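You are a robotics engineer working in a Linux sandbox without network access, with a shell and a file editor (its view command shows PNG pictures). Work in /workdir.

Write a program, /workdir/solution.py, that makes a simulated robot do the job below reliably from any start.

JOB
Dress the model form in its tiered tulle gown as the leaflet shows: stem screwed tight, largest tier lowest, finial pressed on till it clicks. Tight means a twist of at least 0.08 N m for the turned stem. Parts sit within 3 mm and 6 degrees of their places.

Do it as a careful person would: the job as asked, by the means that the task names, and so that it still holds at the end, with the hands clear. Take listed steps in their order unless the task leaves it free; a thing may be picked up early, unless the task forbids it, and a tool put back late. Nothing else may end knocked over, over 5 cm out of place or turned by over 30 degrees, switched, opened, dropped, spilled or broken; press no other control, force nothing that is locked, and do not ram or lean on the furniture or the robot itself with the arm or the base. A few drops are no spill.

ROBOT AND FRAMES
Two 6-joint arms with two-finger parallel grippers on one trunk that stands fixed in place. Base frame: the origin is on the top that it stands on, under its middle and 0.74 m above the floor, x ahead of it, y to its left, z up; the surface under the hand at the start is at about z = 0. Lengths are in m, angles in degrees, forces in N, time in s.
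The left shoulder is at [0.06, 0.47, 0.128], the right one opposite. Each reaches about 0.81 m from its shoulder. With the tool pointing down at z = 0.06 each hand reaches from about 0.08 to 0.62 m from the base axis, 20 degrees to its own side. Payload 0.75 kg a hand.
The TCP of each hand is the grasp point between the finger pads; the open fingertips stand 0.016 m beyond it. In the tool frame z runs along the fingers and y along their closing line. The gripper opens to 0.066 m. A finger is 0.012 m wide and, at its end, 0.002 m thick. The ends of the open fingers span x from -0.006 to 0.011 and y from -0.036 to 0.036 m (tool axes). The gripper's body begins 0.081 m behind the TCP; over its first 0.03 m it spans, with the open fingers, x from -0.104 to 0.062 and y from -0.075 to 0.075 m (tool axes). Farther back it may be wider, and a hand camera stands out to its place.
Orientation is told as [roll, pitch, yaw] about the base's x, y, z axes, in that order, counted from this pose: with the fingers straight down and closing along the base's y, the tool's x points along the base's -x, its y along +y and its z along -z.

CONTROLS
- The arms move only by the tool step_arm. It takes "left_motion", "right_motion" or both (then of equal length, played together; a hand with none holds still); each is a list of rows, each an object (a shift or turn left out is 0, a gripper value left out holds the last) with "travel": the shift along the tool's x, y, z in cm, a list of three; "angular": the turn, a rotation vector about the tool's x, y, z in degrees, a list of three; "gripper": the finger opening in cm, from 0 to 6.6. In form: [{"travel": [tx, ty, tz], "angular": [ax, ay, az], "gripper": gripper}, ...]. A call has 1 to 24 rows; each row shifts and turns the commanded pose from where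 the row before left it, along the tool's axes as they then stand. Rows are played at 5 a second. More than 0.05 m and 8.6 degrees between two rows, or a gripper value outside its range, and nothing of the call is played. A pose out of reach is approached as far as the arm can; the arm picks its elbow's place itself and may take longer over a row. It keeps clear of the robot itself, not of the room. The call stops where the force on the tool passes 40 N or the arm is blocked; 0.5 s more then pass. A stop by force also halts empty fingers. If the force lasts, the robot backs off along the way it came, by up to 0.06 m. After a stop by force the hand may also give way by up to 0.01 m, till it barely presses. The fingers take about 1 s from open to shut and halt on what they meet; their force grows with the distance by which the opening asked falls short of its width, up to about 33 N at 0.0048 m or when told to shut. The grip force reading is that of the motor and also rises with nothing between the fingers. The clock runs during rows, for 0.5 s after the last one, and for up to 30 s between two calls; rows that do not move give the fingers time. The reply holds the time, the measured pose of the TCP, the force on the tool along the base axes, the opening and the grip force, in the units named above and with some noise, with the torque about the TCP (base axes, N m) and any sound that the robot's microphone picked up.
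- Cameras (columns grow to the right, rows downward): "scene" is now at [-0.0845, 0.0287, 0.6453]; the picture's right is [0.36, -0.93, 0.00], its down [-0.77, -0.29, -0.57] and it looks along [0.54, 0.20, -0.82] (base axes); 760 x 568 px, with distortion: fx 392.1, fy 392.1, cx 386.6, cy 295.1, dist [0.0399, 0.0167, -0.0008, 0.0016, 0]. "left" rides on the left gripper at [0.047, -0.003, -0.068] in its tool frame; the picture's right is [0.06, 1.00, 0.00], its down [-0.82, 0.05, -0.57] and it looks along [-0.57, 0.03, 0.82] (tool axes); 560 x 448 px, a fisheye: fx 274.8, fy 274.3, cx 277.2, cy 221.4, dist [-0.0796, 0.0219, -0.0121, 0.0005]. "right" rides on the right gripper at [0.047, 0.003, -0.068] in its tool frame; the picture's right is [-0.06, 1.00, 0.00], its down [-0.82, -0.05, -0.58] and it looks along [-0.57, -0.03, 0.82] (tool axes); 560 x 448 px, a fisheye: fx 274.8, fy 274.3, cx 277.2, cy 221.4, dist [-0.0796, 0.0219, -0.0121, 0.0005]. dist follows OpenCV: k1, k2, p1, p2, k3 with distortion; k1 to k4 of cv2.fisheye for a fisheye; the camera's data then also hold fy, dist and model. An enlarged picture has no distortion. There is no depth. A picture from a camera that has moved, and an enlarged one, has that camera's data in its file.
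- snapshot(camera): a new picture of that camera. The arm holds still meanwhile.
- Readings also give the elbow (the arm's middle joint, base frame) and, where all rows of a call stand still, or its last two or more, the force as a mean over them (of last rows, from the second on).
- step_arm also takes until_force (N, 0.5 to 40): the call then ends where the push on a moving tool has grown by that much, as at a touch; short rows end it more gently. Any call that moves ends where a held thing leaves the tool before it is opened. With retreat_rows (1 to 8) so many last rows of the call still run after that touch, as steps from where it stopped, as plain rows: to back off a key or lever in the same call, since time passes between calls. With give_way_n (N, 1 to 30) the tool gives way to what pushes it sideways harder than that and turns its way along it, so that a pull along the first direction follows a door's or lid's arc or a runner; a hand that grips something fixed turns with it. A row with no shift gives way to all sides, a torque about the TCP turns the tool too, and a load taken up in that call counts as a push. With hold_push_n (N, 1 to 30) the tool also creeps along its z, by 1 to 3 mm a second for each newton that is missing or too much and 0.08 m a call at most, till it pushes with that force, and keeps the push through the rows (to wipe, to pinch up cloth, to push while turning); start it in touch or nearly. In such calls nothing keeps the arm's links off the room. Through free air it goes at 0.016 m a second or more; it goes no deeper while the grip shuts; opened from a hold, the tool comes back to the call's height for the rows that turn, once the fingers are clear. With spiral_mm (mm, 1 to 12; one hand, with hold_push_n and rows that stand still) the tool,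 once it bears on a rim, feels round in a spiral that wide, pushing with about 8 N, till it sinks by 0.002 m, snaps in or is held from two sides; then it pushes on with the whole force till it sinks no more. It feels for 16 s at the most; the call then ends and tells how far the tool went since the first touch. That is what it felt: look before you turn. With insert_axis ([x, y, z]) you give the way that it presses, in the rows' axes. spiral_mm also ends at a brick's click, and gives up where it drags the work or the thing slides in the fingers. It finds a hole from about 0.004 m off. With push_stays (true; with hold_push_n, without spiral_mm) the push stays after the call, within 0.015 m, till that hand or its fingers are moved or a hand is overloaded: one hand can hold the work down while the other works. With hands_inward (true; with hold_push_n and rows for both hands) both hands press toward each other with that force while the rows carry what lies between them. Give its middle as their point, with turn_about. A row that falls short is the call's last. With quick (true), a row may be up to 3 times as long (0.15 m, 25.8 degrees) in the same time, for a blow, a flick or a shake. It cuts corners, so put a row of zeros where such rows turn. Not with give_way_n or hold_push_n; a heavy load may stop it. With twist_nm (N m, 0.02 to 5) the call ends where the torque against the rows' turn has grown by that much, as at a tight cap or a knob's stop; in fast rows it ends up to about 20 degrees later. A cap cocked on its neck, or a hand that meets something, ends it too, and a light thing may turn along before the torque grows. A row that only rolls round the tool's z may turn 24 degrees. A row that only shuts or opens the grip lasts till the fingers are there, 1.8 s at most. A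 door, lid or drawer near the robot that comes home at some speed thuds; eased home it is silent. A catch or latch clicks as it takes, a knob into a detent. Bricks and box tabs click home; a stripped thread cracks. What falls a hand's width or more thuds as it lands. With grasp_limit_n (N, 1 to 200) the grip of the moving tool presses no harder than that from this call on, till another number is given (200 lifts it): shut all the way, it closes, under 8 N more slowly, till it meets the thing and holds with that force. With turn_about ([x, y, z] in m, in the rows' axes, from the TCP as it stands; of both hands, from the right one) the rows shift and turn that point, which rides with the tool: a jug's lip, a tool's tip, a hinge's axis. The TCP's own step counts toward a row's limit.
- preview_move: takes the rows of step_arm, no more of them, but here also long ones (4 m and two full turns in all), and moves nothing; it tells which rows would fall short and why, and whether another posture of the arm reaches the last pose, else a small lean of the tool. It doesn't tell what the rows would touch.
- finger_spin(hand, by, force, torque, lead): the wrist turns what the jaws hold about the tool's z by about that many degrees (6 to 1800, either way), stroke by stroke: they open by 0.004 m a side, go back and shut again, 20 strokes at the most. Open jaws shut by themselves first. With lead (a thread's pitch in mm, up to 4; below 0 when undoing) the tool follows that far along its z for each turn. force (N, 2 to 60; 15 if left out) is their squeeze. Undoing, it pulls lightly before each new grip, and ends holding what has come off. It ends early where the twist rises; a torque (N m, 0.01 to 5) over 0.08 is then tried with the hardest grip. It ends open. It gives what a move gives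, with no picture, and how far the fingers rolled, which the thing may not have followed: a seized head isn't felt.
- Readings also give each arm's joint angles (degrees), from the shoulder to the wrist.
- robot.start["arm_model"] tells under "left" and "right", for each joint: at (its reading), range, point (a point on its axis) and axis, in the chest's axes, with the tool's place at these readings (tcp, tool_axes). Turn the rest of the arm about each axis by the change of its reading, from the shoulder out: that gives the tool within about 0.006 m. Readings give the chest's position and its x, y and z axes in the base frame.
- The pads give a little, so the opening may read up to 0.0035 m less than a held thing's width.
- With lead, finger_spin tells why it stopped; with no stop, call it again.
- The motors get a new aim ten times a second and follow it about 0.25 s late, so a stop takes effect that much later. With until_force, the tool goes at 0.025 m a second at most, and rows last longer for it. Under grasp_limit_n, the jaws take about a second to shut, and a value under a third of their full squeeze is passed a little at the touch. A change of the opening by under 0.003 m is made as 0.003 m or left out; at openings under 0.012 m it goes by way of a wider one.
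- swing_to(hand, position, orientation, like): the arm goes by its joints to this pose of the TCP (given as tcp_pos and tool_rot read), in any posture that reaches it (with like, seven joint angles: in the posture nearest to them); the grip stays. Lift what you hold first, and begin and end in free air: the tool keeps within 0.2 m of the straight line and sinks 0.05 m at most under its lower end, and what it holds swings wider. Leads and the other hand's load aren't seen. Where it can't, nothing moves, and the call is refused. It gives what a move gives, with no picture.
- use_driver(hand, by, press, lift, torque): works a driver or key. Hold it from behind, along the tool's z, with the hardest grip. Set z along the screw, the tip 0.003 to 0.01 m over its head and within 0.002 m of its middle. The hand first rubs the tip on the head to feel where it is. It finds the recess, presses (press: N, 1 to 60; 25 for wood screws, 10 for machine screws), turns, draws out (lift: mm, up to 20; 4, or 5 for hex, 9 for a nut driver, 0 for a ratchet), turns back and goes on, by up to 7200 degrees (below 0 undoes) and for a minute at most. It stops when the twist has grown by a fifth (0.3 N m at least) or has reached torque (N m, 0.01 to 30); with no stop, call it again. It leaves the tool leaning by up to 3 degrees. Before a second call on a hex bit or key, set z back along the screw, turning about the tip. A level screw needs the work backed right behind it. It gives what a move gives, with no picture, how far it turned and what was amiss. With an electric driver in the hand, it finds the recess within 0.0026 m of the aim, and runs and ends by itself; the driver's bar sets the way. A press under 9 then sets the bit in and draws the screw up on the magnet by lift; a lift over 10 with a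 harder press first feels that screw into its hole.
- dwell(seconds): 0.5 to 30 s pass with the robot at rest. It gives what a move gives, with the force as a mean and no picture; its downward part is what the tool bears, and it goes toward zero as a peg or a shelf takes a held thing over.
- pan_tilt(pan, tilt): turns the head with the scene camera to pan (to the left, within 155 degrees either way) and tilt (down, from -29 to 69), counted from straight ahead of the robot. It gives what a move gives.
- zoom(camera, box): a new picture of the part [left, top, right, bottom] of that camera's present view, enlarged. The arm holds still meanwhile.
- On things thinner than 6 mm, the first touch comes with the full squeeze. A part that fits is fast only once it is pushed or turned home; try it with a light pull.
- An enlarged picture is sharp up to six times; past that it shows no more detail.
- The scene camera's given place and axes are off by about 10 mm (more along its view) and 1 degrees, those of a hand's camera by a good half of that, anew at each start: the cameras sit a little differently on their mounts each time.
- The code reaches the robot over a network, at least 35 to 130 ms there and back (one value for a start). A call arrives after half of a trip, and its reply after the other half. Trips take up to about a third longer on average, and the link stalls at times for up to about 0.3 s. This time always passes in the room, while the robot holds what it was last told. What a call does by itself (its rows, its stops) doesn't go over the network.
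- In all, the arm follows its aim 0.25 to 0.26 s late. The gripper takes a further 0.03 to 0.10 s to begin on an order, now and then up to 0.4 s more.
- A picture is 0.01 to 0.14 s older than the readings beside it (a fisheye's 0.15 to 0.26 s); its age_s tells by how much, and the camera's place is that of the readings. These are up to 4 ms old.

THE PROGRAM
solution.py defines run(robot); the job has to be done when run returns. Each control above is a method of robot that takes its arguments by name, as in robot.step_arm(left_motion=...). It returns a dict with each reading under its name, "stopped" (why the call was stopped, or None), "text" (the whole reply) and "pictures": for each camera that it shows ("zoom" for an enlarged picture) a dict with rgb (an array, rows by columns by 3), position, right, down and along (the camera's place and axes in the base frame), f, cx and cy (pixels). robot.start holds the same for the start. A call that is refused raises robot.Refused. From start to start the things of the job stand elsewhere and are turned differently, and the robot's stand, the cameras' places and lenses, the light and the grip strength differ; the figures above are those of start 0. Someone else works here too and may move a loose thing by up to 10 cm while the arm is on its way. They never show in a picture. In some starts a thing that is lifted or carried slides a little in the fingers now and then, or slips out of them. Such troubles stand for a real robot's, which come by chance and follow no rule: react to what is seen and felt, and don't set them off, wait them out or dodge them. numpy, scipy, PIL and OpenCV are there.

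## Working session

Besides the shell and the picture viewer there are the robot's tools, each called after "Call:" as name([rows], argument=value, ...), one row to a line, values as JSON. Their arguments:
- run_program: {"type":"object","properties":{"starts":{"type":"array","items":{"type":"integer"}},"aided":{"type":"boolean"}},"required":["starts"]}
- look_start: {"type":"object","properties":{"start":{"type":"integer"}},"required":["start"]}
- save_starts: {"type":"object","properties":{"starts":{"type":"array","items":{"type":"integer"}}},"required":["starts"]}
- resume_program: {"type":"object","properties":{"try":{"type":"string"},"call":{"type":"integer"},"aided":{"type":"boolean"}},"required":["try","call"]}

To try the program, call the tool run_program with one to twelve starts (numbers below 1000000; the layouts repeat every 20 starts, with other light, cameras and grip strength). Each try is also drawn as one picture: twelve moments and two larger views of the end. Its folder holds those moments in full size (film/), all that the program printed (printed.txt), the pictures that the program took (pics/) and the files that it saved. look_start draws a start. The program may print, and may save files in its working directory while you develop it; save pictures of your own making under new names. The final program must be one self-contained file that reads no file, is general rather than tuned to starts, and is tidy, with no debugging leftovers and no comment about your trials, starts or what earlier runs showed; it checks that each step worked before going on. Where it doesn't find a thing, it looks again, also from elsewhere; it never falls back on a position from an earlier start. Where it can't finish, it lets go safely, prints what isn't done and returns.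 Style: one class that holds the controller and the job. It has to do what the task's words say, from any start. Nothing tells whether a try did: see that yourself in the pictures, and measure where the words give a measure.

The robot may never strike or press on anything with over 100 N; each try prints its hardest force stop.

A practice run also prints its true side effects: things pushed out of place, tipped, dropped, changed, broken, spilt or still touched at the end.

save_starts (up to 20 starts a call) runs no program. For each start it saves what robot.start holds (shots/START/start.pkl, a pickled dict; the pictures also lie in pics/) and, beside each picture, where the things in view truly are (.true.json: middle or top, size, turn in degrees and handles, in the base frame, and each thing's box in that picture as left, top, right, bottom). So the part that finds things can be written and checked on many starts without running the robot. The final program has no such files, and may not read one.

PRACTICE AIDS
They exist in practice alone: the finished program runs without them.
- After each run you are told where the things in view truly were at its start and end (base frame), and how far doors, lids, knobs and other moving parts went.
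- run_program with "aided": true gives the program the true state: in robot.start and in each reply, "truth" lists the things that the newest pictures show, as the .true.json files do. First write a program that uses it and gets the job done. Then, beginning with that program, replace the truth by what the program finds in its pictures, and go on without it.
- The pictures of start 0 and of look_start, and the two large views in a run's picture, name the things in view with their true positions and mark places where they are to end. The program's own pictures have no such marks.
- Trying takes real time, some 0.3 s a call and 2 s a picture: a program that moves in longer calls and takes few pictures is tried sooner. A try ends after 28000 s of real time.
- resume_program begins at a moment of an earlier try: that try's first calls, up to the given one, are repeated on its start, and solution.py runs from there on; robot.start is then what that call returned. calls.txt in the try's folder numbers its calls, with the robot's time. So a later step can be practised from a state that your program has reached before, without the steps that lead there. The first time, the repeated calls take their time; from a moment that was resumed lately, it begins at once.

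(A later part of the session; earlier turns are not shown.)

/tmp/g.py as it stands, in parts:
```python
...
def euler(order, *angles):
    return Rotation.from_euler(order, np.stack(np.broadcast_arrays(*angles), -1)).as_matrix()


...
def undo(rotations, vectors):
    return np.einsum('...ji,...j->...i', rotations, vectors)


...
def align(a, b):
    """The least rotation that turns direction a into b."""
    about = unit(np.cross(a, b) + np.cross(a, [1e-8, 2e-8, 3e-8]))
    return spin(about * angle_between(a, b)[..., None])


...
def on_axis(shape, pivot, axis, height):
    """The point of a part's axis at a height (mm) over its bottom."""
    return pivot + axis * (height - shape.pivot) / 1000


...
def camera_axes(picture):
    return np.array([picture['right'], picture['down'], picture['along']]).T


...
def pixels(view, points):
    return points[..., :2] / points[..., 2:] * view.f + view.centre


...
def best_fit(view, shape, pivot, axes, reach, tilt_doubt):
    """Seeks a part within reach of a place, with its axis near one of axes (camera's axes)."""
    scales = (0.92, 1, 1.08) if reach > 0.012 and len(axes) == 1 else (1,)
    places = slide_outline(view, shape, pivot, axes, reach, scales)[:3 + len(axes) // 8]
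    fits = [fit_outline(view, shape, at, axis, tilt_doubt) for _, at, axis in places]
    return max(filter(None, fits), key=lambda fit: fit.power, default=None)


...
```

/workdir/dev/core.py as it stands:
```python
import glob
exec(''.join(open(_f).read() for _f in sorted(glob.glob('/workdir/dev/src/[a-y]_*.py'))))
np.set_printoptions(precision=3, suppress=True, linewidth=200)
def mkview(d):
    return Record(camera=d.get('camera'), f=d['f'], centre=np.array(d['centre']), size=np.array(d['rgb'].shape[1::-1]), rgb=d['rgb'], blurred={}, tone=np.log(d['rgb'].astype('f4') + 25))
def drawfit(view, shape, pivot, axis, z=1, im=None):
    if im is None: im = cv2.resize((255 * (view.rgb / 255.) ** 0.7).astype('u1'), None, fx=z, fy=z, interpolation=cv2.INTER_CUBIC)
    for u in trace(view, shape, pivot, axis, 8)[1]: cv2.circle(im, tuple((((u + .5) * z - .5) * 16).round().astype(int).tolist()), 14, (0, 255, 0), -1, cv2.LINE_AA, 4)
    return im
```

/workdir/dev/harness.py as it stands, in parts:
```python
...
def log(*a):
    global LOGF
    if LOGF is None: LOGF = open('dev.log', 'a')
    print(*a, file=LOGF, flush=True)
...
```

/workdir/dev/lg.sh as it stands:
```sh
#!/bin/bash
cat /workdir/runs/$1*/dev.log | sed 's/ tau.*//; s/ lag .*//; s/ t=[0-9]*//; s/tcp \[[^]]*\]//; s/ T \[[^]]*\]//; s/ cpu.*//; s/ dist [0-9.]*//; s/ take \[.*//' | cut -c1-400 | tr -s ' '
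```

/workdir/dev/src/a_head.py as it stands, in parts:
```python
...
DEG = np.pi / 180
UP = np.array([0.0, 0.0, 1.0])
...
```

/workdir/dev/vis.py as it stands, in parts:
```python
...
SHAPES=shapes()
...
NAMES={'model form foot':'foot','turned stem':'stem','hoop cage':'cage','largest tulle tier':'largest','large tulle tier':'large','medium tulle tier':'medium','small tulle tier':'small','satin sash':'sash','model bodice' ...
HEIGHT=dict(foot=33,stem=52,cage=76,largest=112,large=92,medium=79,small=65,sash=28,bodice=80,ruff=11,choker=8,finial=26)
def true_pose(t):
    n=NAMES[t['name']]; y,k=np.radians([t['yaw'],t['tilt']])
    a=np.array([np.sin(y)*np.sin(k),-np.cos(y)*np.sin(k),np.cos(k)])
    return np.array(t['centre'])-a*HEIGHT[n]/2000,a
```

```bash
cd /workdir && cat dev/x4.py dev/x5.py dev/x7.py; ls runs | tr '\n' ' '; for r in 018 019 020; do echo == $r; dev/lg.sh $r | grep -v settle | head -50 | cut -c1-200; done 2>/dev/null | head -110
```

```text
@guard
def run(robot):
    D = Dev(robot, '/workdir/runs/014_start0/state_133.pkl')
    arm = D.arms['left']; part = arm.load.part; home = D.place_on(part, D.tower[-1])
    D.squeeze(arm, 0.045); arm.load = None
    def meas(tag):
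        fit = D.sight('left', part.shape, home + 0.005 * UP, UP, 0.008)
        state(D, arm, tag); tr = D.robot.truth
        D.say('   stem', mm(D.seen_pose(fit)[0] - home) if fit else None, 'true', tr['stem']['centre'], tr['stem']['yaw'], 'foot', tr['foot']['centre'], tr['foot']['yaw'], 'q', np.degrees(arm.joints).round(1))
        return D.seen_pose(fit)[0]
    def roll(by, step, **kw):
        n = int(np.ceil(abs(by) / step))
        r = D.read(D.robot.step_arm(left_motion=[{'angular': [0, 0, by / n]}] * n + [{'travel': [0, 0, 0]}] * 2, **kw))
        arm.aim = arm.aim + [0, 0, 0, 0, 0, by * DEG]
        return r
    roll(-135, 23)
    for i in range(4):
        p = meas('open')
        tcp, axes = D.tool_pose('left'); axes = align(axes[:, 2], -UP) @ axes
        D.settle(arm, p + PINCH * UP, axes, 0.0007, PINCH * UP); state(D, arm, 'centred')
        D.squeeze(arm, 0, 15); state(D, arm, 'shut')
        roll(270 if i < 3 else 200, 23); meas('turned')
        if i < 3: D.squeeze(arm, 0.04); roll(-270, 23)
    D.read(D.robot.dwell(seconds=0.5)); D.checkpoint('nearly')
    for i in range(14):
        roll(6, 6); meas('fine')
@guard
def run(robot):
    D = Dev(robot, '/workdir/runs/016_start0/state_177.pkl')
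    arm = D.arms['left']; part = D.parts['stem']; home = D.place_on(part, D.tower[-1])
    def meas(tag):
        fit = D.sight('left', part.shape, home + 0.005 * UP, UP, 0.008)
        state(D, arm, tag); tr = D.robot.truth
        D.say('   stem', mm(D.seen_pose(fit)[0] - home) if fit else None, 'true', tr['stem']['centre'], tr['stem']['yaw'], 'foot', tr['foot']['centre'], tr['foot']['yaw'], 'q', np.degrees(arm.joints).round(1))
        return D.seen_pose(fit)[0]
    def roll(by, step, **kw):
        n = int(np.ceil(abs(by) / step))
        r = D.read(D.robot.step_arm(left_motion=[{'angular': [0, 0, by / n]}] * n + [{'travel': [0, 0, 0]}] * 2, **kw))
        arm.aim = arm.aim + [0, 0, 0, 0, 0, by * DEG]
        return r
    roll(84, 23); D.squeeze(arm, 0.04); roll(-150, 23)
    p = meas('open')
    tcp, axes = D.tool_pose('left'); axes = align(axes[:, 2], -UP) @ axes
    D.settle(arm, p + PINCH * UP, axes, 0.0007, PINCH * UP); state(D, arm, 'centred')
    D.squeeze(arm, 0, 15); state(D, arm, 'shut')
    for i in range(16):
        roll(4, 6); meas('fine')
        D.say('  Tz', np.mean([D.robot.dwell(seconds=0.5)['left_ft_torque'][2] for _ in range(4)]))
@guard
def run(robot):
    D = Dev(robot); out = []
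    for s in ('right', 'left'): D.park(D.arms[s])
    for s, p, h, l in (('left', [0.29, 0.11, 0.2], -57, 10), ('right', [0.27, 0.05, 0.18], 68, 30)):
        arm = D.use(s); q = D.joints_for(s, np.array(p), tool_axes(h * DEG, l * DEG))
        D.follow(arm, [q], rest=2); rows = []
        for sg, n in ((1, 14), (-1, 24), (1, 22)):
            for i in range(n):
                D.play(arm, [arm.aim + sg * DEG * np.array([0.05, 0.14, -0.06, 0.06, 0.06, 0.06])], rest=1); rows.append(np.degrees(np.r_[arm.aim - q, arm.joints - q]))
        out.append((np.degrees(q), np.array(rows)))
    pickle.dump(out, open('steps.pkl', 'wb'))
002_start0 003_start0 004_start0 005_start0 006_start0 007_start0 007_start10 007_start14 008_start0 008_start3 009_start0 010_start20 010_start21 010_start22 010_start23 010_start24 010_start25 010_start26 010_start27 010_start28 010_start29 011_start30 011_start31 011_start32 011_start33 011_start34 011_start35 011_start36 011_start37 011_start38 011_start39 013_start0 014_start0 015_start0 016_start0 017_start0 018_start0 019_start0 020_start0 020_start43 021_start0 022_start0 023_start0 023_start43 024_start0 025_start0 026_start0 027_start0 028_start0 == 018
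[180] fit left stem reach 0.008 power 0.53 at [295.5 103.3 47. ] moved [-2. -2.2 1. ] tilt 0.0 dtilt 0.0
[181] CHECKPOINT before cage
[181] MOVE cage left final [295.5 103.3 79. ] [0. 0. 1.]
 [182] step_arm NOTE left hand out of reach, approached as far as the arm can: row 20 (row 20: the arm is stretched; short by 0.011 m and 1.0 degrees)
Traceback (most recent call last):
 File "solution.py", line 1077, in g
 try: f(robot)
 ~^^^^^^^
 File "solution.py", line 1130, in run
 arm, move = bring(D, name); part = arm.load.part; below = D.tower[-1]
 ~~~~~^^^^^^^^^
 File "solution.py", line 1107, in bring
 D.pick(arm, part, move.take); state(D, arm, 'picked')
 ~~~~~~^^^^^^^^^^^^^^^^^^^^^^
 File "solution.py", line 907, in pick
 self.travel(arm, self.joints_for(arm.side, tcp + 0.05 * UP, axes), grip=self.opening(part))
 ~~~~~~~~~~~^^^^^^^^^^^^^^^^^^^^^^^^^^^^^^^^^^^^^^^^^^^^^^^^^^^^^^^^^^^^^^^^^^^^^^^^^^^^^^^^
 File "solution.py", line 742, in travel
 self.follow(arm, best[1], rest=2, **options)
 ~~~~~~~~~~~^^^^^^^^^^^^^^^^^^^^^^^^^^^^^^^^^
 File "solution.py", line 681, in follow
 reply = self.play(arm, aims, **options)
 File "solution.py", line 662, in play
 raise Setback(f"the {arm.side} arm stopped: {reply['stopped'] or 'out of reach'}")
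<run_path>.Setback: the left arm stopped: out of reach

== 019
[179] pre F [-0.07 0.3 -1.99] w 44.7 ff 0.2
[180] realigned F [ 1.4 -1.4 1. ] w 44.7 ff 0.0
[289] fit left stem reach 0.008 power 0.53 at [295.3 103.5 47. ] moved [-2.2 -2. 1. ] tilt 0.1 dtilt 0.1
[290] CHECKPOINT before cage
[291] MOVE cage right final [295.3 103.5 79. ] [0. 0. 1.]
[293] fit right cage reach 0.015 power 0.58 at [ 191.3 -149.1 59.9] moved [ 0. 0.1 -0. ] tilt 0.1 dtilt 0.1
[301] fit right cage reach 0.008 power 0.68 at [ 189.9 -149.9 83.3] moved [-0. 0.7 0.4] tilt 0.2 dtilt 0.3
[301] picked load [ 189.9 -149.9 83.3] tilt 0.2 F [ 0.14 -0.33 -2.48] w 30.7 ff 12.0
[305] fit right cage reach 0.008 power 0.61 at [297.4 102.9 103.6] moved [-0.1 -0. 0.1] tilt 0.1 dtilt 0.1
[312] above load [ 0.2 0.9 20.4] tilt 0.7 F [ 2.5 6.2 -0.5] w 30.7 ff 12.2
[313] down load [ 0.1 -1.7 14.3] tilt 0.5 F [-1.63 -3.87 -0.37] w 30.7 ff 12.1
[314] down load [-0.6 0.1 11.9] tilt 0.3 F [ 0.16 -2.02 2.33] w 30.7 ff 13.1
[315] down load [ 0.7 1.5 11.1] tilt 0.7 F [ 0.41 -0.04 7.1 ] w 30.7 ff 12.4
[316] fit right cage reach 0.008 power 0.64 at [296.1 105.8 90. ] moved [ 0.2 0.8 -0.1] tilt 4.9 dtilt 5.6
[316] seen load [ 0.8 2.3 11. ] tilt 4.9 F [ 0.41 -0.04 7.1 ] w 30.7 ff 12.4
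[319] fit right cage reach 0.010 power 0.50 at [295.1 102.5 79.9] moved [ -1. -3.3 -10.1] tilt 0.2 dtilt 0.2
[319] PLACED cage [-0.1 -1.1 1. ] {'name': 'hoop cage', 'centre': [0.287, 0.108, 0.058], 'size': [0.112, 0.112, 0.076], 'yaw': 124.0, 'tilt': 0, 'foot_top_z': [0.02, 0.096], 'n': 319} rests z below 61
[320] CHECKPOINT before largest
[321] MOVE largest left final [295.2 102.5 98. ] [0. 0. 1.]
[323] fit left largest reach 0.015 power 0.54 at [404. 471.1 96.9] moved [-0.2 -0.1 -1.2] tilt 0.6 dtilt 0.6
[329] fit left largest reach 0.008 power 0.63 at [403.2 471.2 120.4] moved [ 0.4 -0.3 0.6] tilt 0.6 dtilt 0.1
[329] picked load [403.2 471.2 120.4] tilt 0.6 F [ 0.14 -0.07 -2.59] w 30.7 ff 12.4
[333] fit left largest reach 0.008 power 0.63 at [295.2 104.2 122.4] moved [-0.1 0.3 -0.1] tilt 0.2 dtilt 0.1
[340] above load [-0. -0.6 12.7] tilt 0.3 F [0.5 0.3 1. ] w 30.7 ff 16.2
[341] down load [ 0.3 -0.9 11. ] tilt 0.1 F [ 1.24 -2.08 0.76] w 30.7 ff 16.6
[342] down load [ 0.2 -0.6 9.4] tilt 0.2 F [ 0.51 -1.04 1.17] w 30.7 ff 16.4
[343] down load [-0. -0.1 7.7] tilt 0.1 F [-0.03 -0.76 1.46] w 30.7 ff 15.9
[344] down load [-0.1 0.5 6.2] tilt 0.1 F [ 0.04 -0.04 2.89] w 30.7 ff 15.9
[345] down load [0.1 0.1 6.2] tilt 0.2 F [-0.68 1.26 7.67] w 30.7 ff 16.3
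[346] fit left largest reach 0.008 power 0.62 at [295.7 102.4 104.2] moved [-0. 0. 0.1] tilt 1.1 dtilt 1.3
[346] seen load [0.1 0.1 6.3] tilt 1.1 F [-0.68 1.26 7.67] w 30.7 ff 16.3
[349] fit left largest reach 0.010 power 0.58 at [295.3 102.7 103.7] moved [-0.4 0.3 -0.6] tilt 0.4 dtilt 0.4
[349] PLACED largest [-0.3 0.4 5.7] {'name': 'largest tulle tier', 'centre': [0.286, 0.108, 0.062], 'size': [0.16, 0.16, 0.112], 'yaw': 159.0, 'tilt': 0, 'foot_top_z': [0.006, 0.118], 'n': 349} rests 
[350] CHECKPOINT before large
[350] MOVE large left final [295.3 102.7 119.7] [0. 0. 1.]
[352] fit left large reach 0.015 power 0.55 at [452.4 227.1 77.7] moved [ 0.2 -0.3 -0.3] tilt 0.4 dtilt 0.4
[358] fit left large reach 0.008 power 0.60 at [450.6 227.3 103.8] moved [-0.1 0.1 -0. ] tilt 0.2 dtilt 0.0
[358] picked load [450.6 227.3 103.8] tilt 0.2 F [ 0.09 -0.02 -1.9 ] w 30.9 ff 12.5
[361] fit left large reach 0.008 power 0.65 at [296.1 101.6 143. ] moved [-0.1 0.3 0.4] tilt 0.3 dtilt 0.1
[368] above load [ 0.6 -1. 16.1] tilt 0.1 F [-2.4 3.2 -0.5] w 30.9 ff 12.8
[369] down load [ 0.2 0.9 11.5] tilt 0.1 F [ 1.14 -1.75 0.89] w 30.9 ff 12.9
[370] down load [-0.6 0.4 10.8] tilt 0.0 F [0.13 0.49 0.68] w 30.9 ff 12.2
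[371] down load [-0.4 -0.1 8.8] tilt 0.1 F [-0.06 0.2 1.1 ] w 30.9 ff 12.2
[372] down load [ 0.5 -0.9 6.8] tilt 0.0 F [ 0.26 -0.34 1.81] w 30.9 ff 12.5
[373] down load [ 0.6 -0.5 6.3] tilt 0.4 F [ 0.57 -1.17 7.79] w 30.9 ff 13.1
[374] fit left large reach 0.008 power 0.65 at [296.1 102.3 126. ] moved [ 0.1 0.1 -0. ] tilt 0.3 dtilt 0.6
[374] seen load [ 0.6 -0.5 6.3] tilt 0.3 F [ 0.57 -1.17 7.79] w 30.9 ff 13.1
[377] fit left large reach 0.010 power 0.57 at [295.7 102.1 125.7] moved [-0.3 -0.2 -0.4] tilt 0.3 dtilt 0.3
[377] PLACED large [ 0.3 -0.7 6. ] {'name': 'large tulle tier', 'centre': [0.287, 0.107, 0.094], 'size': [0.15, 0.15, 0.092], 'yaw': 40.0, 'tilt': 0, 'foot_top_z': [0.048, 0.14], 'n': 377} rests z bel
[378] CHECKPOINT before medium
== 020
```

```bash
cd /workdir && for r in 016 017; do echo == $r; cat runs/${r}_start0/dev.log | grep -v "fit \|settle" | sed 's/ lag .*//; s/tcp \[[^]]*\]//; s/ t=[0-9]*//' | tr -s ' ' | cut -c1-170 | head -58; done
```

```text
== 016
[136] open F [ 0.47 -1.05 1.17] T [0.13 0.08 0.05] w 44.5 ff 0.1
[136] stem [-0.5 -0.5 8.3] true [0.288, 0.11, 0.05] -32.0 foot [0.288, 0.11, 0.017] -93.0 q [ -56.7 21.7 94.1 1.8 68.3 -131.6]
[138] centred F [-0.1 -0.1 -2.6] T [-0.09 -0.06 -0.01] w 44.5 ff 0.1
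[139] shut F [-0.46 -0.19 -1.02] T [-0.05 -0.09 0.02] w 26.7 ff 12.7
[141] turned F [-0.6 -0.98 -3.02] T [0.03 0.07 0.02] w 26.7 ff 12.5
[141] stem [0.3 0.4 7.6] true [0.289, 0.11, 0.049] 61.0 foot [0.289, 0.11, 0.017] -100.0 q [-56.8 20.5 93.5 1.8 69.7 137.4]
[144] open F [ 0.59 -1.23 -1.37] T [ 0.04 -0.02 -0.03] w 39.7 ff 0.1
[144] stem [-0.1 -0.1 7.3] true [0.289, 0.11, 0.049] 61.0 foot [0.289, 0.11, 0.017] -100.0 q [ -56.7 20.4 93.3 2. 69.7 -132. ]
[147] centred F [-1.8 2.1 -0.7] T [ 0.13 0.04 -0.03] w 39.7 ff 0.1
[148] shut F [-3.07 2.49 1.21] T [ 0.08 0.12 -0.03] w 26.7 ff 12.7
[150] turned F [ 0.1 -1.52 -0.65] T [ 0.1 -0.07 0.01] w 26.5 ff 16.5
[150] stem [-0.3 -1.8 6.6] true [0.288, 0.108, 0.048] 159.0 foot [0.288, 0.108, 0.017] -105.0 q [-56.7 20.8 93.3 1.9 68.7 138.1]
[153] open F [ 0.26 -0.28 0.58] T [ 0.12 0.01 -0.03] w 40.3 ff 0.1
[153] stem [-0.5 -2.2 6.6] true [0.288, 0.108, 0.048] 159.0 foot [0.288, 0.108, 0.017] -105.0 q [ -56.7 20.8 93.3 1.9 68.7 -131.6]
[160] centred F [ 2.3 -2.2 -1.6] T [0.02 0. 0.02] w 40.3 ff 0.1
[161] shut F [ 1.77 -2.63 -0.28] T [ 0.08 0.04 -0.01] w 26.9 ff 13.0
[163] turned F [ 1.9 -3.03 -0.97] T [0.08 0.04 0.02] w 26.9 ff 13.2
[163] stem [-1.7 -1.3 5.5] true [0.287, 0.108, 0.047] -110.0 foot [0.287, 0.108, 0.017] -107.0 q [-57.2 20.4 93.7 2. 69. 137.7]
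[166] open F [ 1.31 -1.7 -1.57] T [-0.1 -0.04 -0.03] w 39.9 ff 0.1
[166] stem [-2.1 -1.9 5.7] true [0.287, 0.108, 0.047] -110.0 foot [0.287, 0.108, 0.017] -107.0 q [ -57.2 20.3 93.8 2.1 68.9 -131.9]
[173] centred F [-1.4 2.9 0.5] T [ 0.07 0.03 -0.02] w 39.9 ff 0.0
[174] shut F [-2.2 4.43 0.41] T [-0.05 0. -0.06] w 26.5 ff 16.0
[176] turned F [-2.48 3.62 1.42] T [ 0.13 -0.01 -0.03] w 26.5 ff 16.7
[176] stem [-2.4 -1.4 5.2] true [0.287, 0.108, 0.047] 51.0 foot [0.287, 0.108, 0.017] -107.0 q [-57.4 20.9 93.6 2.3 69.1 67.9]
[177] CHECKPOINT nearly
[179] fine F [-4.25 6.15 0.02] T [-0.13 -0.12 0.05] w 26.5 ff 16.4
[179] stem [-2.3 -1.5 5.2] true [0.287, 0.108, 0.047] 45.0 foot [0.287, 0.108, 0.017] -107.0 q [-57.4 20.9 93.6 2.3 69. 74. ]
[181] fine F [-4.25 6.35 0.18] T [-0.16 -0.14 0. ] w 26.5 ff 16.2
[181] stem [-2.2 -1.5 5.2] true [0.287, 0.108, 0.047] 39.0 foot [0.287, 0.108, 0.017] -107.0 q [-57.4 21. 93.5 2.3 69.2 80.3]
[183] fine F [-3.03 4.42 1.22] T [-0.09 -0.08 0.06] w 26.5 ff 16.0
[183] stem [-2.1 -1.5 5.1] true [0.287, 0.108, 0.047] 33.0 foot [0.287, 0.108, 0.017] -107.0 q [-57.3 21. 93.5 2.3 69.2 86.2]
[185] fine F [-4.16 5.77 0.55] T [-0.14 -0.12 0.02] w 26.5 ff 15.5
[185] stem [-1.9 -1.5 5.5] true [0.287, 0.108, 0.047] 27.0 foot [0.287, 0.108, 0.017] -107.0 q [-57.4 21. 93.5 2.4 69.2 92.1]
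[187] fine F [-3.89 6.13 0.55] T [-0.19 -0.12 0.05] w 26.5 ff 15.6
[187] stem [-1.8 -1.7 5.2] true [0.287, 0.108, 0.047] 21.0 foot [0.287, 0.108, 0.017] -107.0 q [-57.4 21. 93.5 2.3 69.2 98.2]
[189] fine F [-2.35 3.09 7.92] T [0.18 0.06 0. ] w 26.5 ff 16.1
[189] stem [-1.8 -1.8 4.6] true [0.287, 0.108, 0.046] 16.0 foot [0.287, 0.108, 0.017] -107.0 q [-57.4 21. 93.6 2.3 69.1 103.9]
[191] fine F [-3.64 6.19 1.34] T [-0.13 -0.07 0.04] w 26.5 ff 16.8
[191] stem [-1.6 -1.8 5. ] true [0.287, 0.108, 0.046] 10.0 foot [0.287, 0.108, 0.017] -107.0 q [-57.4 21. 93.6 2.3 69.1 109.9]
[193] fine F [-2.52 4.95 3. ] T [0.1 0.02 0.06] w 26.5 ff 15.7
[193] stem [-1.8 -1.9 4.8] true [0.287, 0.108, 0.046] 3.0 foot [0.287, 0.108, 0.017] -107.0 q [-57.4 21. 93.5 2.4 69.1 116.1]
[195] fine F [-2.87 4.87 2.77] T [-0.11 -0.1 0.02] w 26.5 ff 15.6
[195] stem [-1.9 -2.1 4.9] true [0.287, 0.108, 0.046] -2.0 foot [0.287, 0.108, 0.017] -107.0 q [-57.4 21. 93.5 2.3 69.2 121.8]
[197] fine F [-3.72 5.94 1.13] T [-0.21 -0.04 0.05] w 26.5 ff 16.4
[197] stem [-1.6 -2. 5. ] true [0.287, 0.108, 0.046] -8.0 foot [0.287, 0.108, 0.017] -107.0 q [-57.4 21. 93.5 2.4 69.2 128. ]
[199] fine F [-2.35 4.46 4.25] T [0.11 0.09 0. ] w 26.5 ff 16.1
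[199] stem [-1.6 -2.2 5.2] true [0.287, 0.108, 0.046] -14.0 foot [0.287, 0.108, 0.017] -107.0 q [-57.4 21.1 93.5 2.3 69.2 134. ]
[201] fine F [-1.97 4.11 4.74] T [0.23 0.14 0.01] w 26.5 ff 15.8
[201] stem [-2. -2.3 5.1] true [0.287, 0.108, 0.046] -20.0 foot [0.287, 0.108, 0.017] -107.0 q [-57.4 21.1 93.5 2.4 69.2 139.9]
[203] fine F [-1.43 3.02 6.8 ] T [0.21 0. 0.02] w 26.5 ff 15.6
[203] stem [-1.6 -2.2 4.8] true [0.287, 0.108, 0.046] -26.0 foot [0.287, 0.108, 0.017] -107.0 q [-57.4 21. 93.6 2.3 69.1 146.3]
[205] fine F [-2.76 3.89 1.05] T [-0.13 -0.05 0.04] w 26.5 ff 15.9
[205] stem [-1.8 -2.2 4.9] true [0.287, 0.108, 0.046] -32.0 foot [0.287, 0.108, 0.017] -107.0 q [-57.4 21. 93.5 2.3 69.1 151.8]
== 017
[181] open F [-1.33 2.58 -0.21] T [-0.02 -0.07 -0.03] w 39.5 ff 0.0
[181] stem [-2.5 -1.7 5.1] true [0.287, 0.108, 0.046] -33.0 foot [0.287, 0.108, 0.017] -107.0 q [-57.4 21.1 93.5 2.4 68.7 2.7]
[188] centred F [-1.7 4.1 -0.7] T [-0.02 -0.03 -0.07] w 39.5 ff 0.0
[189] shut F [-2.02 4.17 -0.17] T [-0.05 -0.2 -0.02] w 26.5 ff 16.2
[191] fine F [-2.57 5.69 0.3 ] T [-0.04 -0.17 0.06] w 26.5 ff 16.3
[191] stem [-2.6 -1.6 4.8] true [0.287, 0.108, 0.046] -37.0 foot [0.287, 0.108, 0.017] -107.0 q [-57.3 21. 94. 2.2 68.8 6.4]
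[195] Tz 0.05
[197] fine F [-1.7 4.16 0.81] T [-0.04 -0.15 0.06] w 26.5 ff 16.1
[197] stem [-2.3 -1.8 4.6] true [0.287, 0.108, 0.046] -41.0 foot [0.287, 0.108, 0.017] -107.0 q [-57.4 21.1 93.9 2.3 68.9 10.4]
[201] Tz 0.065
[203] fine F [-1.83 3.49 1.53] T [ 0. -0.12 0.07] w 26.5 ff 16.0
[203] stem [-2.4 -1.7 4.6] true [0.287, 0.108, 0.046] -44.0 foot [0.287, 0.108, 0.017] -107.0 q [-57.4 21.2 93.7 2.4 69.1 14.1]
[207] Tz 0.0725
[209] fine F [-1.91 3.37 1.33] T [ 0.01 -0.12 0.11] w 26.5 ff 16.5
[209] stem [-2.3 -1.5 4.3] true [0.287, 0.108, 0.046] -48.0 foot [0.287, 0.108, 0.017] -107.0 q [-57.3 21.2 93.7 2.4 69.1 18.1]
[213] Tz 0.06749999999999999
[215] fine F [-1.61 3.48 1.92] T [ 0.02 -0.06 0.17] w 26.5 ff 15.6
[215] stem [-2.3 -2.1 4.5] true [0.287, 0.108, 0.046] -52.0 foot [0.287, 0.108, 0.017] -107.0 q [-57.4 21.3 93.6 2.4 69.2 22.2]
[219] Tz 0.09999999999999999
[221] fine F [-1.59 3.3 2.39] T [ 0.05 -0.03 0.17] w 26.5 ff 16.2
[221] stem [-2.2 -1.9 4.6] true [0.287, 0.108, 0.046] -55.0 foot [0.287, 0.108, 0.017] -107.0 q [-57.4 21.3 93.6 2.4 69.2 25.9]
[225] Tz 0.1125
[227] fine F [-2.01 3.68 0.92] T [-0.03 -0.17 0.16] w 26.5 ff 16.2
[227] stem [-2.2 -2.2 4.7] true [0.287, 0.108, 0.046] -59.0 foot [0.287, 0.108, 0.017] -108.0 q [-57.4 21.3 93.6 2.4 69.2 29.8]
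[231] Tz 0.08
[233] fine F [-1.14 2.1 0.07] T [ 0.02 -0.08 0.24] w 26.7 ff 16.7
[233] stem [-2. -2.1 4.3] true [0.287, 0.108, 0.046] -60.0 foot [0.287, 0.108, 0.017] -108.0 q [-57.3 21.3 93.5 2.2 69.2 34. ]
[237] Tz 0.1625
[239] fine F [-0.55 2. -0.16] T [ 0.03 -0.01 0.24] w 26.9 ff 17.4
[239] stem [-2. -2.1 4.4] true [0.287, 0.108, 0.046] -60.0 foot [0.287, 0.108, 0.017] -108.0 q [-57.3 21.5 93.3 2.2 69.4 37.9]
[243] Tz 0.17
[245] fine F [-0.99 1.73 0.17] T [ 0.02 -0.01 0.18] w 26.9 ff 17.3
[245] stem [-2.2 -2.1 4.3] true [0.287, 0.108, 0.046] -60.0 foot [0.287, 0.108, 0.017] -108.0 q [-57.3 21.5 93.3 2.2 69.4 42. ]
[249] Tz 0.1225
[251] fine F [-0.1 0.07 1.52] T [0.08 0.06 0.15] w 26.7 ff 16.5
[251] stem [-2.2 -2.1 4.7] true [0.287, 0.108, 0.046] -60.0 foot [0.287, 0.108, 0.017] -108.0 q [-57.3 21.5 93.2 2.2 69.4 45.7]
[255] Tz 0.1
[257] fine F [-0.22 -0.3 3.39] T [0.09 0.06 0.14] w 26.7 ff 16.4
[257] stem [-2.1 -2.1 4.7] true [0.287, 0.108, 0.046] -60.0 foot [0.287, 0.108, 0.017] -108.0 q [-57.3 21.4 93.4 2.2 69.2 50.2]
[261] Tz 0.07
[263] fine F [-0.75 -1.36 4.72] T [0.14 0.06 0.2 ] w 26.5 ff 15.6
[263] stem [-2. -1.8 4.8] true [0.287, 0.108, 0.046] -60.0 foot [0.287, 0.108, 0.017] -108.0 q [-57.3 21.4 93.4 2.1 69.1 53.8]
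[267] Tz 0.165
[269] fine F [-1.32 1.24 -0.12] T [-0.06 -0.1 0.27] w 26.5 ff 16.0
[269] stem [-2.1 -2.1 4.6] true [0.287, 0.108, 0.046] -60.0 foot [0.287, 0.108, 0.017] -108.0 q [-57.3 21.4 93.4 2.1 69. 57.5]
[273] Tz 0.2425
[275] fine F [-0.68 -1.18 5.03] T [0.1 0.06 0.25] w 26.7 ff 16.5
[275] stem [-1.9 -2. 4.7] true [0.287, 0.108, 0.046] -61.0 foot [0.287, 0.108, 0.017] -108.0 q [-57.4 21.4 93.4 2. 69. 61.9]
[279] Tz 0.21
[281] fine F [-2.23 1.84 1.48] T [-0.13 -0.01 0.22] w 26.9 ff 17.3
[281] stem [-1.8 -1.7 4.8] true [0.287, 0.108, 0.046] -61.0 foot [0.287, 0.108, 0.017] -108.0 q [-57.4 21.4 93.4 2. 68.9 65.9]
[285] Tz 0.19000000000000003
```

```bash
cd /workdir && cat > dev/tiles.py <<'E'
import pickle,glob,sys
sys.path.insert(0,'/workdir/dev')
from core import *
import vis
def load(run):
    L=pickle.load(open(run+'/log.pkl','rb')); V=[]
    for e in L[1:7]:
        p=e['pic']; v=mkview(dict(rgb=p['rgb'],f=p['f'],centre=[p['cx'],p['cy']],camera='scene')); v.place=np.array(p['position']); v.axes=camera_axes(p); V.append(v)
    T={}
    for e in L:
        for t in e['truth']:
            if t['name'] in vis.NAMES: T[vis.NAMES[t['name']]]=t
    return V,T
RUNS=[r for r in sorted(glob.glob('/workdir/runs/01[01]_start*')) if glob.glob(r+'/log.pkl')]
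E
cat > dev/t7.py <<'E'
from tiles import *
out={}; poses={}
for run in RUNS:
    V,T=load(run)
    if len(V)<6: continue
    grid=np.mgrid[0.08:0.5:0.01,-0.2:0.55:0.01,0:1].reshape(3,-1).T; S=[]
    for v in V:
        u=pixels(v,undo(v.axes,grid-v.place)); ok=(u>0).all(1)&(u<v.size-1).all(1); u=u[ok].astype(int); S.append(v.tone[u[:,1],u[:,0]])
    wood=np.median(np.vstack(S),0); print(run[-7:],np.exp(wood)-25, len(T))
    for n,t in T.items():
        sh=SHAPES[n]; b,a=vis.true_pose(t); c=np.array(t['centre']); lying=t['tilt']>30
        piv=c if lying else b+a*sh.pivot/1000
        v=min(V,key=lambda v:abs(pixels(v,undo(v.axes,piv-v.place))/v.size-.5).max())
        ax=euler('ZY',np.arange(16)*22.5*DEG,t['tilt']*DEG)[...,2] if lying else UP[None]
        f=best_fit(v,sh,undo(v.axes,piv-v.place),undo(v.axes,ax),0.03,0.1)
        poses[run,n]=(V.index(v) if 0 else [i for i,w in enumerate(V) if w is v][0],f.pivot,f.axis,f.power)
        zz={'bodice':25,'ruff':2}.get(n,vis.HEIGHT[n]*0.3); r={'choker':10,'ruff':20,'bodice':8}.get(n,sh.hull[0][0]*0.6)
        A=np.arange(24)*15*DEG; R=align(UP,f.axis); P=on_axis(sh,f.pivot,f.axis,zz)+np.c_[np.cos(A),np.sin(A),0*A]@R.T*r/1000
        u=pixels(v,P).astype(int).clip(0,v.size-1); tone=cv2.GaussianBlur(v.tone,(0,0),1.5)
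        out.setdefault(n,[]).append(tone[u[:,1],u[:,0]]-wood)
    out.setdefault('wood',[]).append(np.vstack(S)[::40]-wood)
pickle.dump((out,poses),open('/tmp/col.pkl','wb'))
for n,c in out.items():
    c=np.vstack(c); F=np.c_[c.mean(1),c[:,0]-c[:,1],c[:,2]-c[:,1]]
    print(f'{n:8s}',*[np.percentile(F[:,k],[10,30,50,70,90]).round(2) for k in range(3)], np.round([p[3] for (r,m),p in poses.items() if m==n],2)[:9])
E
cd dev && python3 t7.py
```

```text
start20 [98. 79. 57.] 12
start21 [87. 70. 51.] 12
start22 [115.  95.  69.] 12
start23 [99. 84. 62.] 12
start25 [110.  89.  63.] 12
start26 [127. 100.  70.] 12
start27 [121.  94.  66.] 12
start28 [122.  99.  73.] 12
start29 [95. 75. 53.] 12
start31 [112.  91.  68.] 12
start32 [95. 82. 62.] 12
start33 [110.  84.  57.] 12
start34 [116.  86.  59.] 12
start35 [74. 60. 44.] 12
start36 [94. 77. 56.] 12
start38 [114.  93.  69.] 12
start39 [105.  82.  62.] 12
foot     [-0.39 -0.32 -0.18 -0.08  0.03] [-0.2  -0.19 -0.19 -0.19 -0.18] [0.23 0.23 0.24 0.25 0.25] [0.7  0.69 0.73 0.71 0.54 0.72 0.67 0.69 0.68]
cage     [-0.1  -0.01  0.16  0.32  0.5 ] [-0.13 -0.11 -0.07 -0.04 -0.02] [0.02 0.05 0.09 0.12 0.15] [0.59 0.55 0.58 0.54 0.69 0.6  0.58 0.59 0.61]
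largest  [-0.63 -0.58 -0.55 -0.5  -0.39] [-0.19 -0.18 -0.18 -0.17 -0.16] [0.23 0.24 0.25 0.25 0.26] [0.58 0.59 0.61 0.57 0.57 0.59 0.63 0.59 0.6 ]
large    [-0.56 -0.53 -0.49 -0.44 -0.28] [-0.19 -0.18 -0.17 -0.17 -0.16] [0.23 0.24 0.25 0.25 0.26] [0.56 0.58 0.58 0.56 0.56 0.59 0.56 0.55 0.58]
medium   [-0.56 -0.52 -0.49 -0.42 -0.22] [-0.19 -0.18 -0.17 -0.17 -0.16] [0.22 0.24 0.25 0.25 0.26] [0.58 0.55 0.61 0.52 0.56 0.56 0.56 0.54 0.59]
small    [-0.55 -0.51 -0.48 -0.43 -0.3 ] [-0.18 -0.18 -0.17 -0.17 -0.15] [0.22 0.24 0.25 0.25 0.26] [0.57 0.53 0.57 0.55 0.54 0.55 0.56 0.59 0.61]
sash     [-0.09 -0.02  0.03  0.1   0.28] [0.03 0.09 0.13 0.15 0.18] [-0.06  0.67  0.73  0.76  0.79] [0.58 0.51 0.53 0.53 0.57 0.5  0.53 0.42 0.51]
bodice   [0.02 0.18 0.26 0.32 0.44] [-0.12 -0.11 -0.11 -0.1  -0.09] [0.09 0.1  0.1  0.11 0.16] [0.49 0.52 0.59 0.53 0.53 0.48 0.5  0.61 0.5 ]
ruff     [-0.59 -0.55 -0.52 -0.46 -0.36] [-0.19 -0.18 -0.18 -0.17 -0.17] [0.24 0.24 0.25 0.25 0.26] [0.64 0.65 0.65 0.65 0.69 0.59 0.58 0.62 0.6 ]
choker   [0.14 0.38 0.5  0.56 0.69] [-0.15 -0.14 -0.14 -0.13 -0.11] [0.12 0.14 0.15 0.16 0.17] [0.45 0.45 0.48 0.49 0.45 0.43 0.49 0.51 0.62]
stem     [-0.56 -0.49 -0.41 -0.28 -0.06] [-0.03  0.04  0.08  0.11  0.14] [-0.03  0.01  0.05  0.1   0.15] [0.41 0.22 0.56 0.43 0.21 0.26 0.52 0.31 0.61]
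finial   [-0.54 -0.4  -0.31 -0.16  0.08] [-0.    0.05  0.08  0.12  0.15] [-0.03  0.    0.04  0.09  0.13] [0.6  0.36 0.63 0.59 0.66 0.32 0.62 0.68 0.65]
wood     [-0.57 -0.13 -0.    0.09  0.23] [-0.18 -0.03 -0.01  0.01  0.02] [-0.04 -0.02  0.    0.06  0.24] []
```

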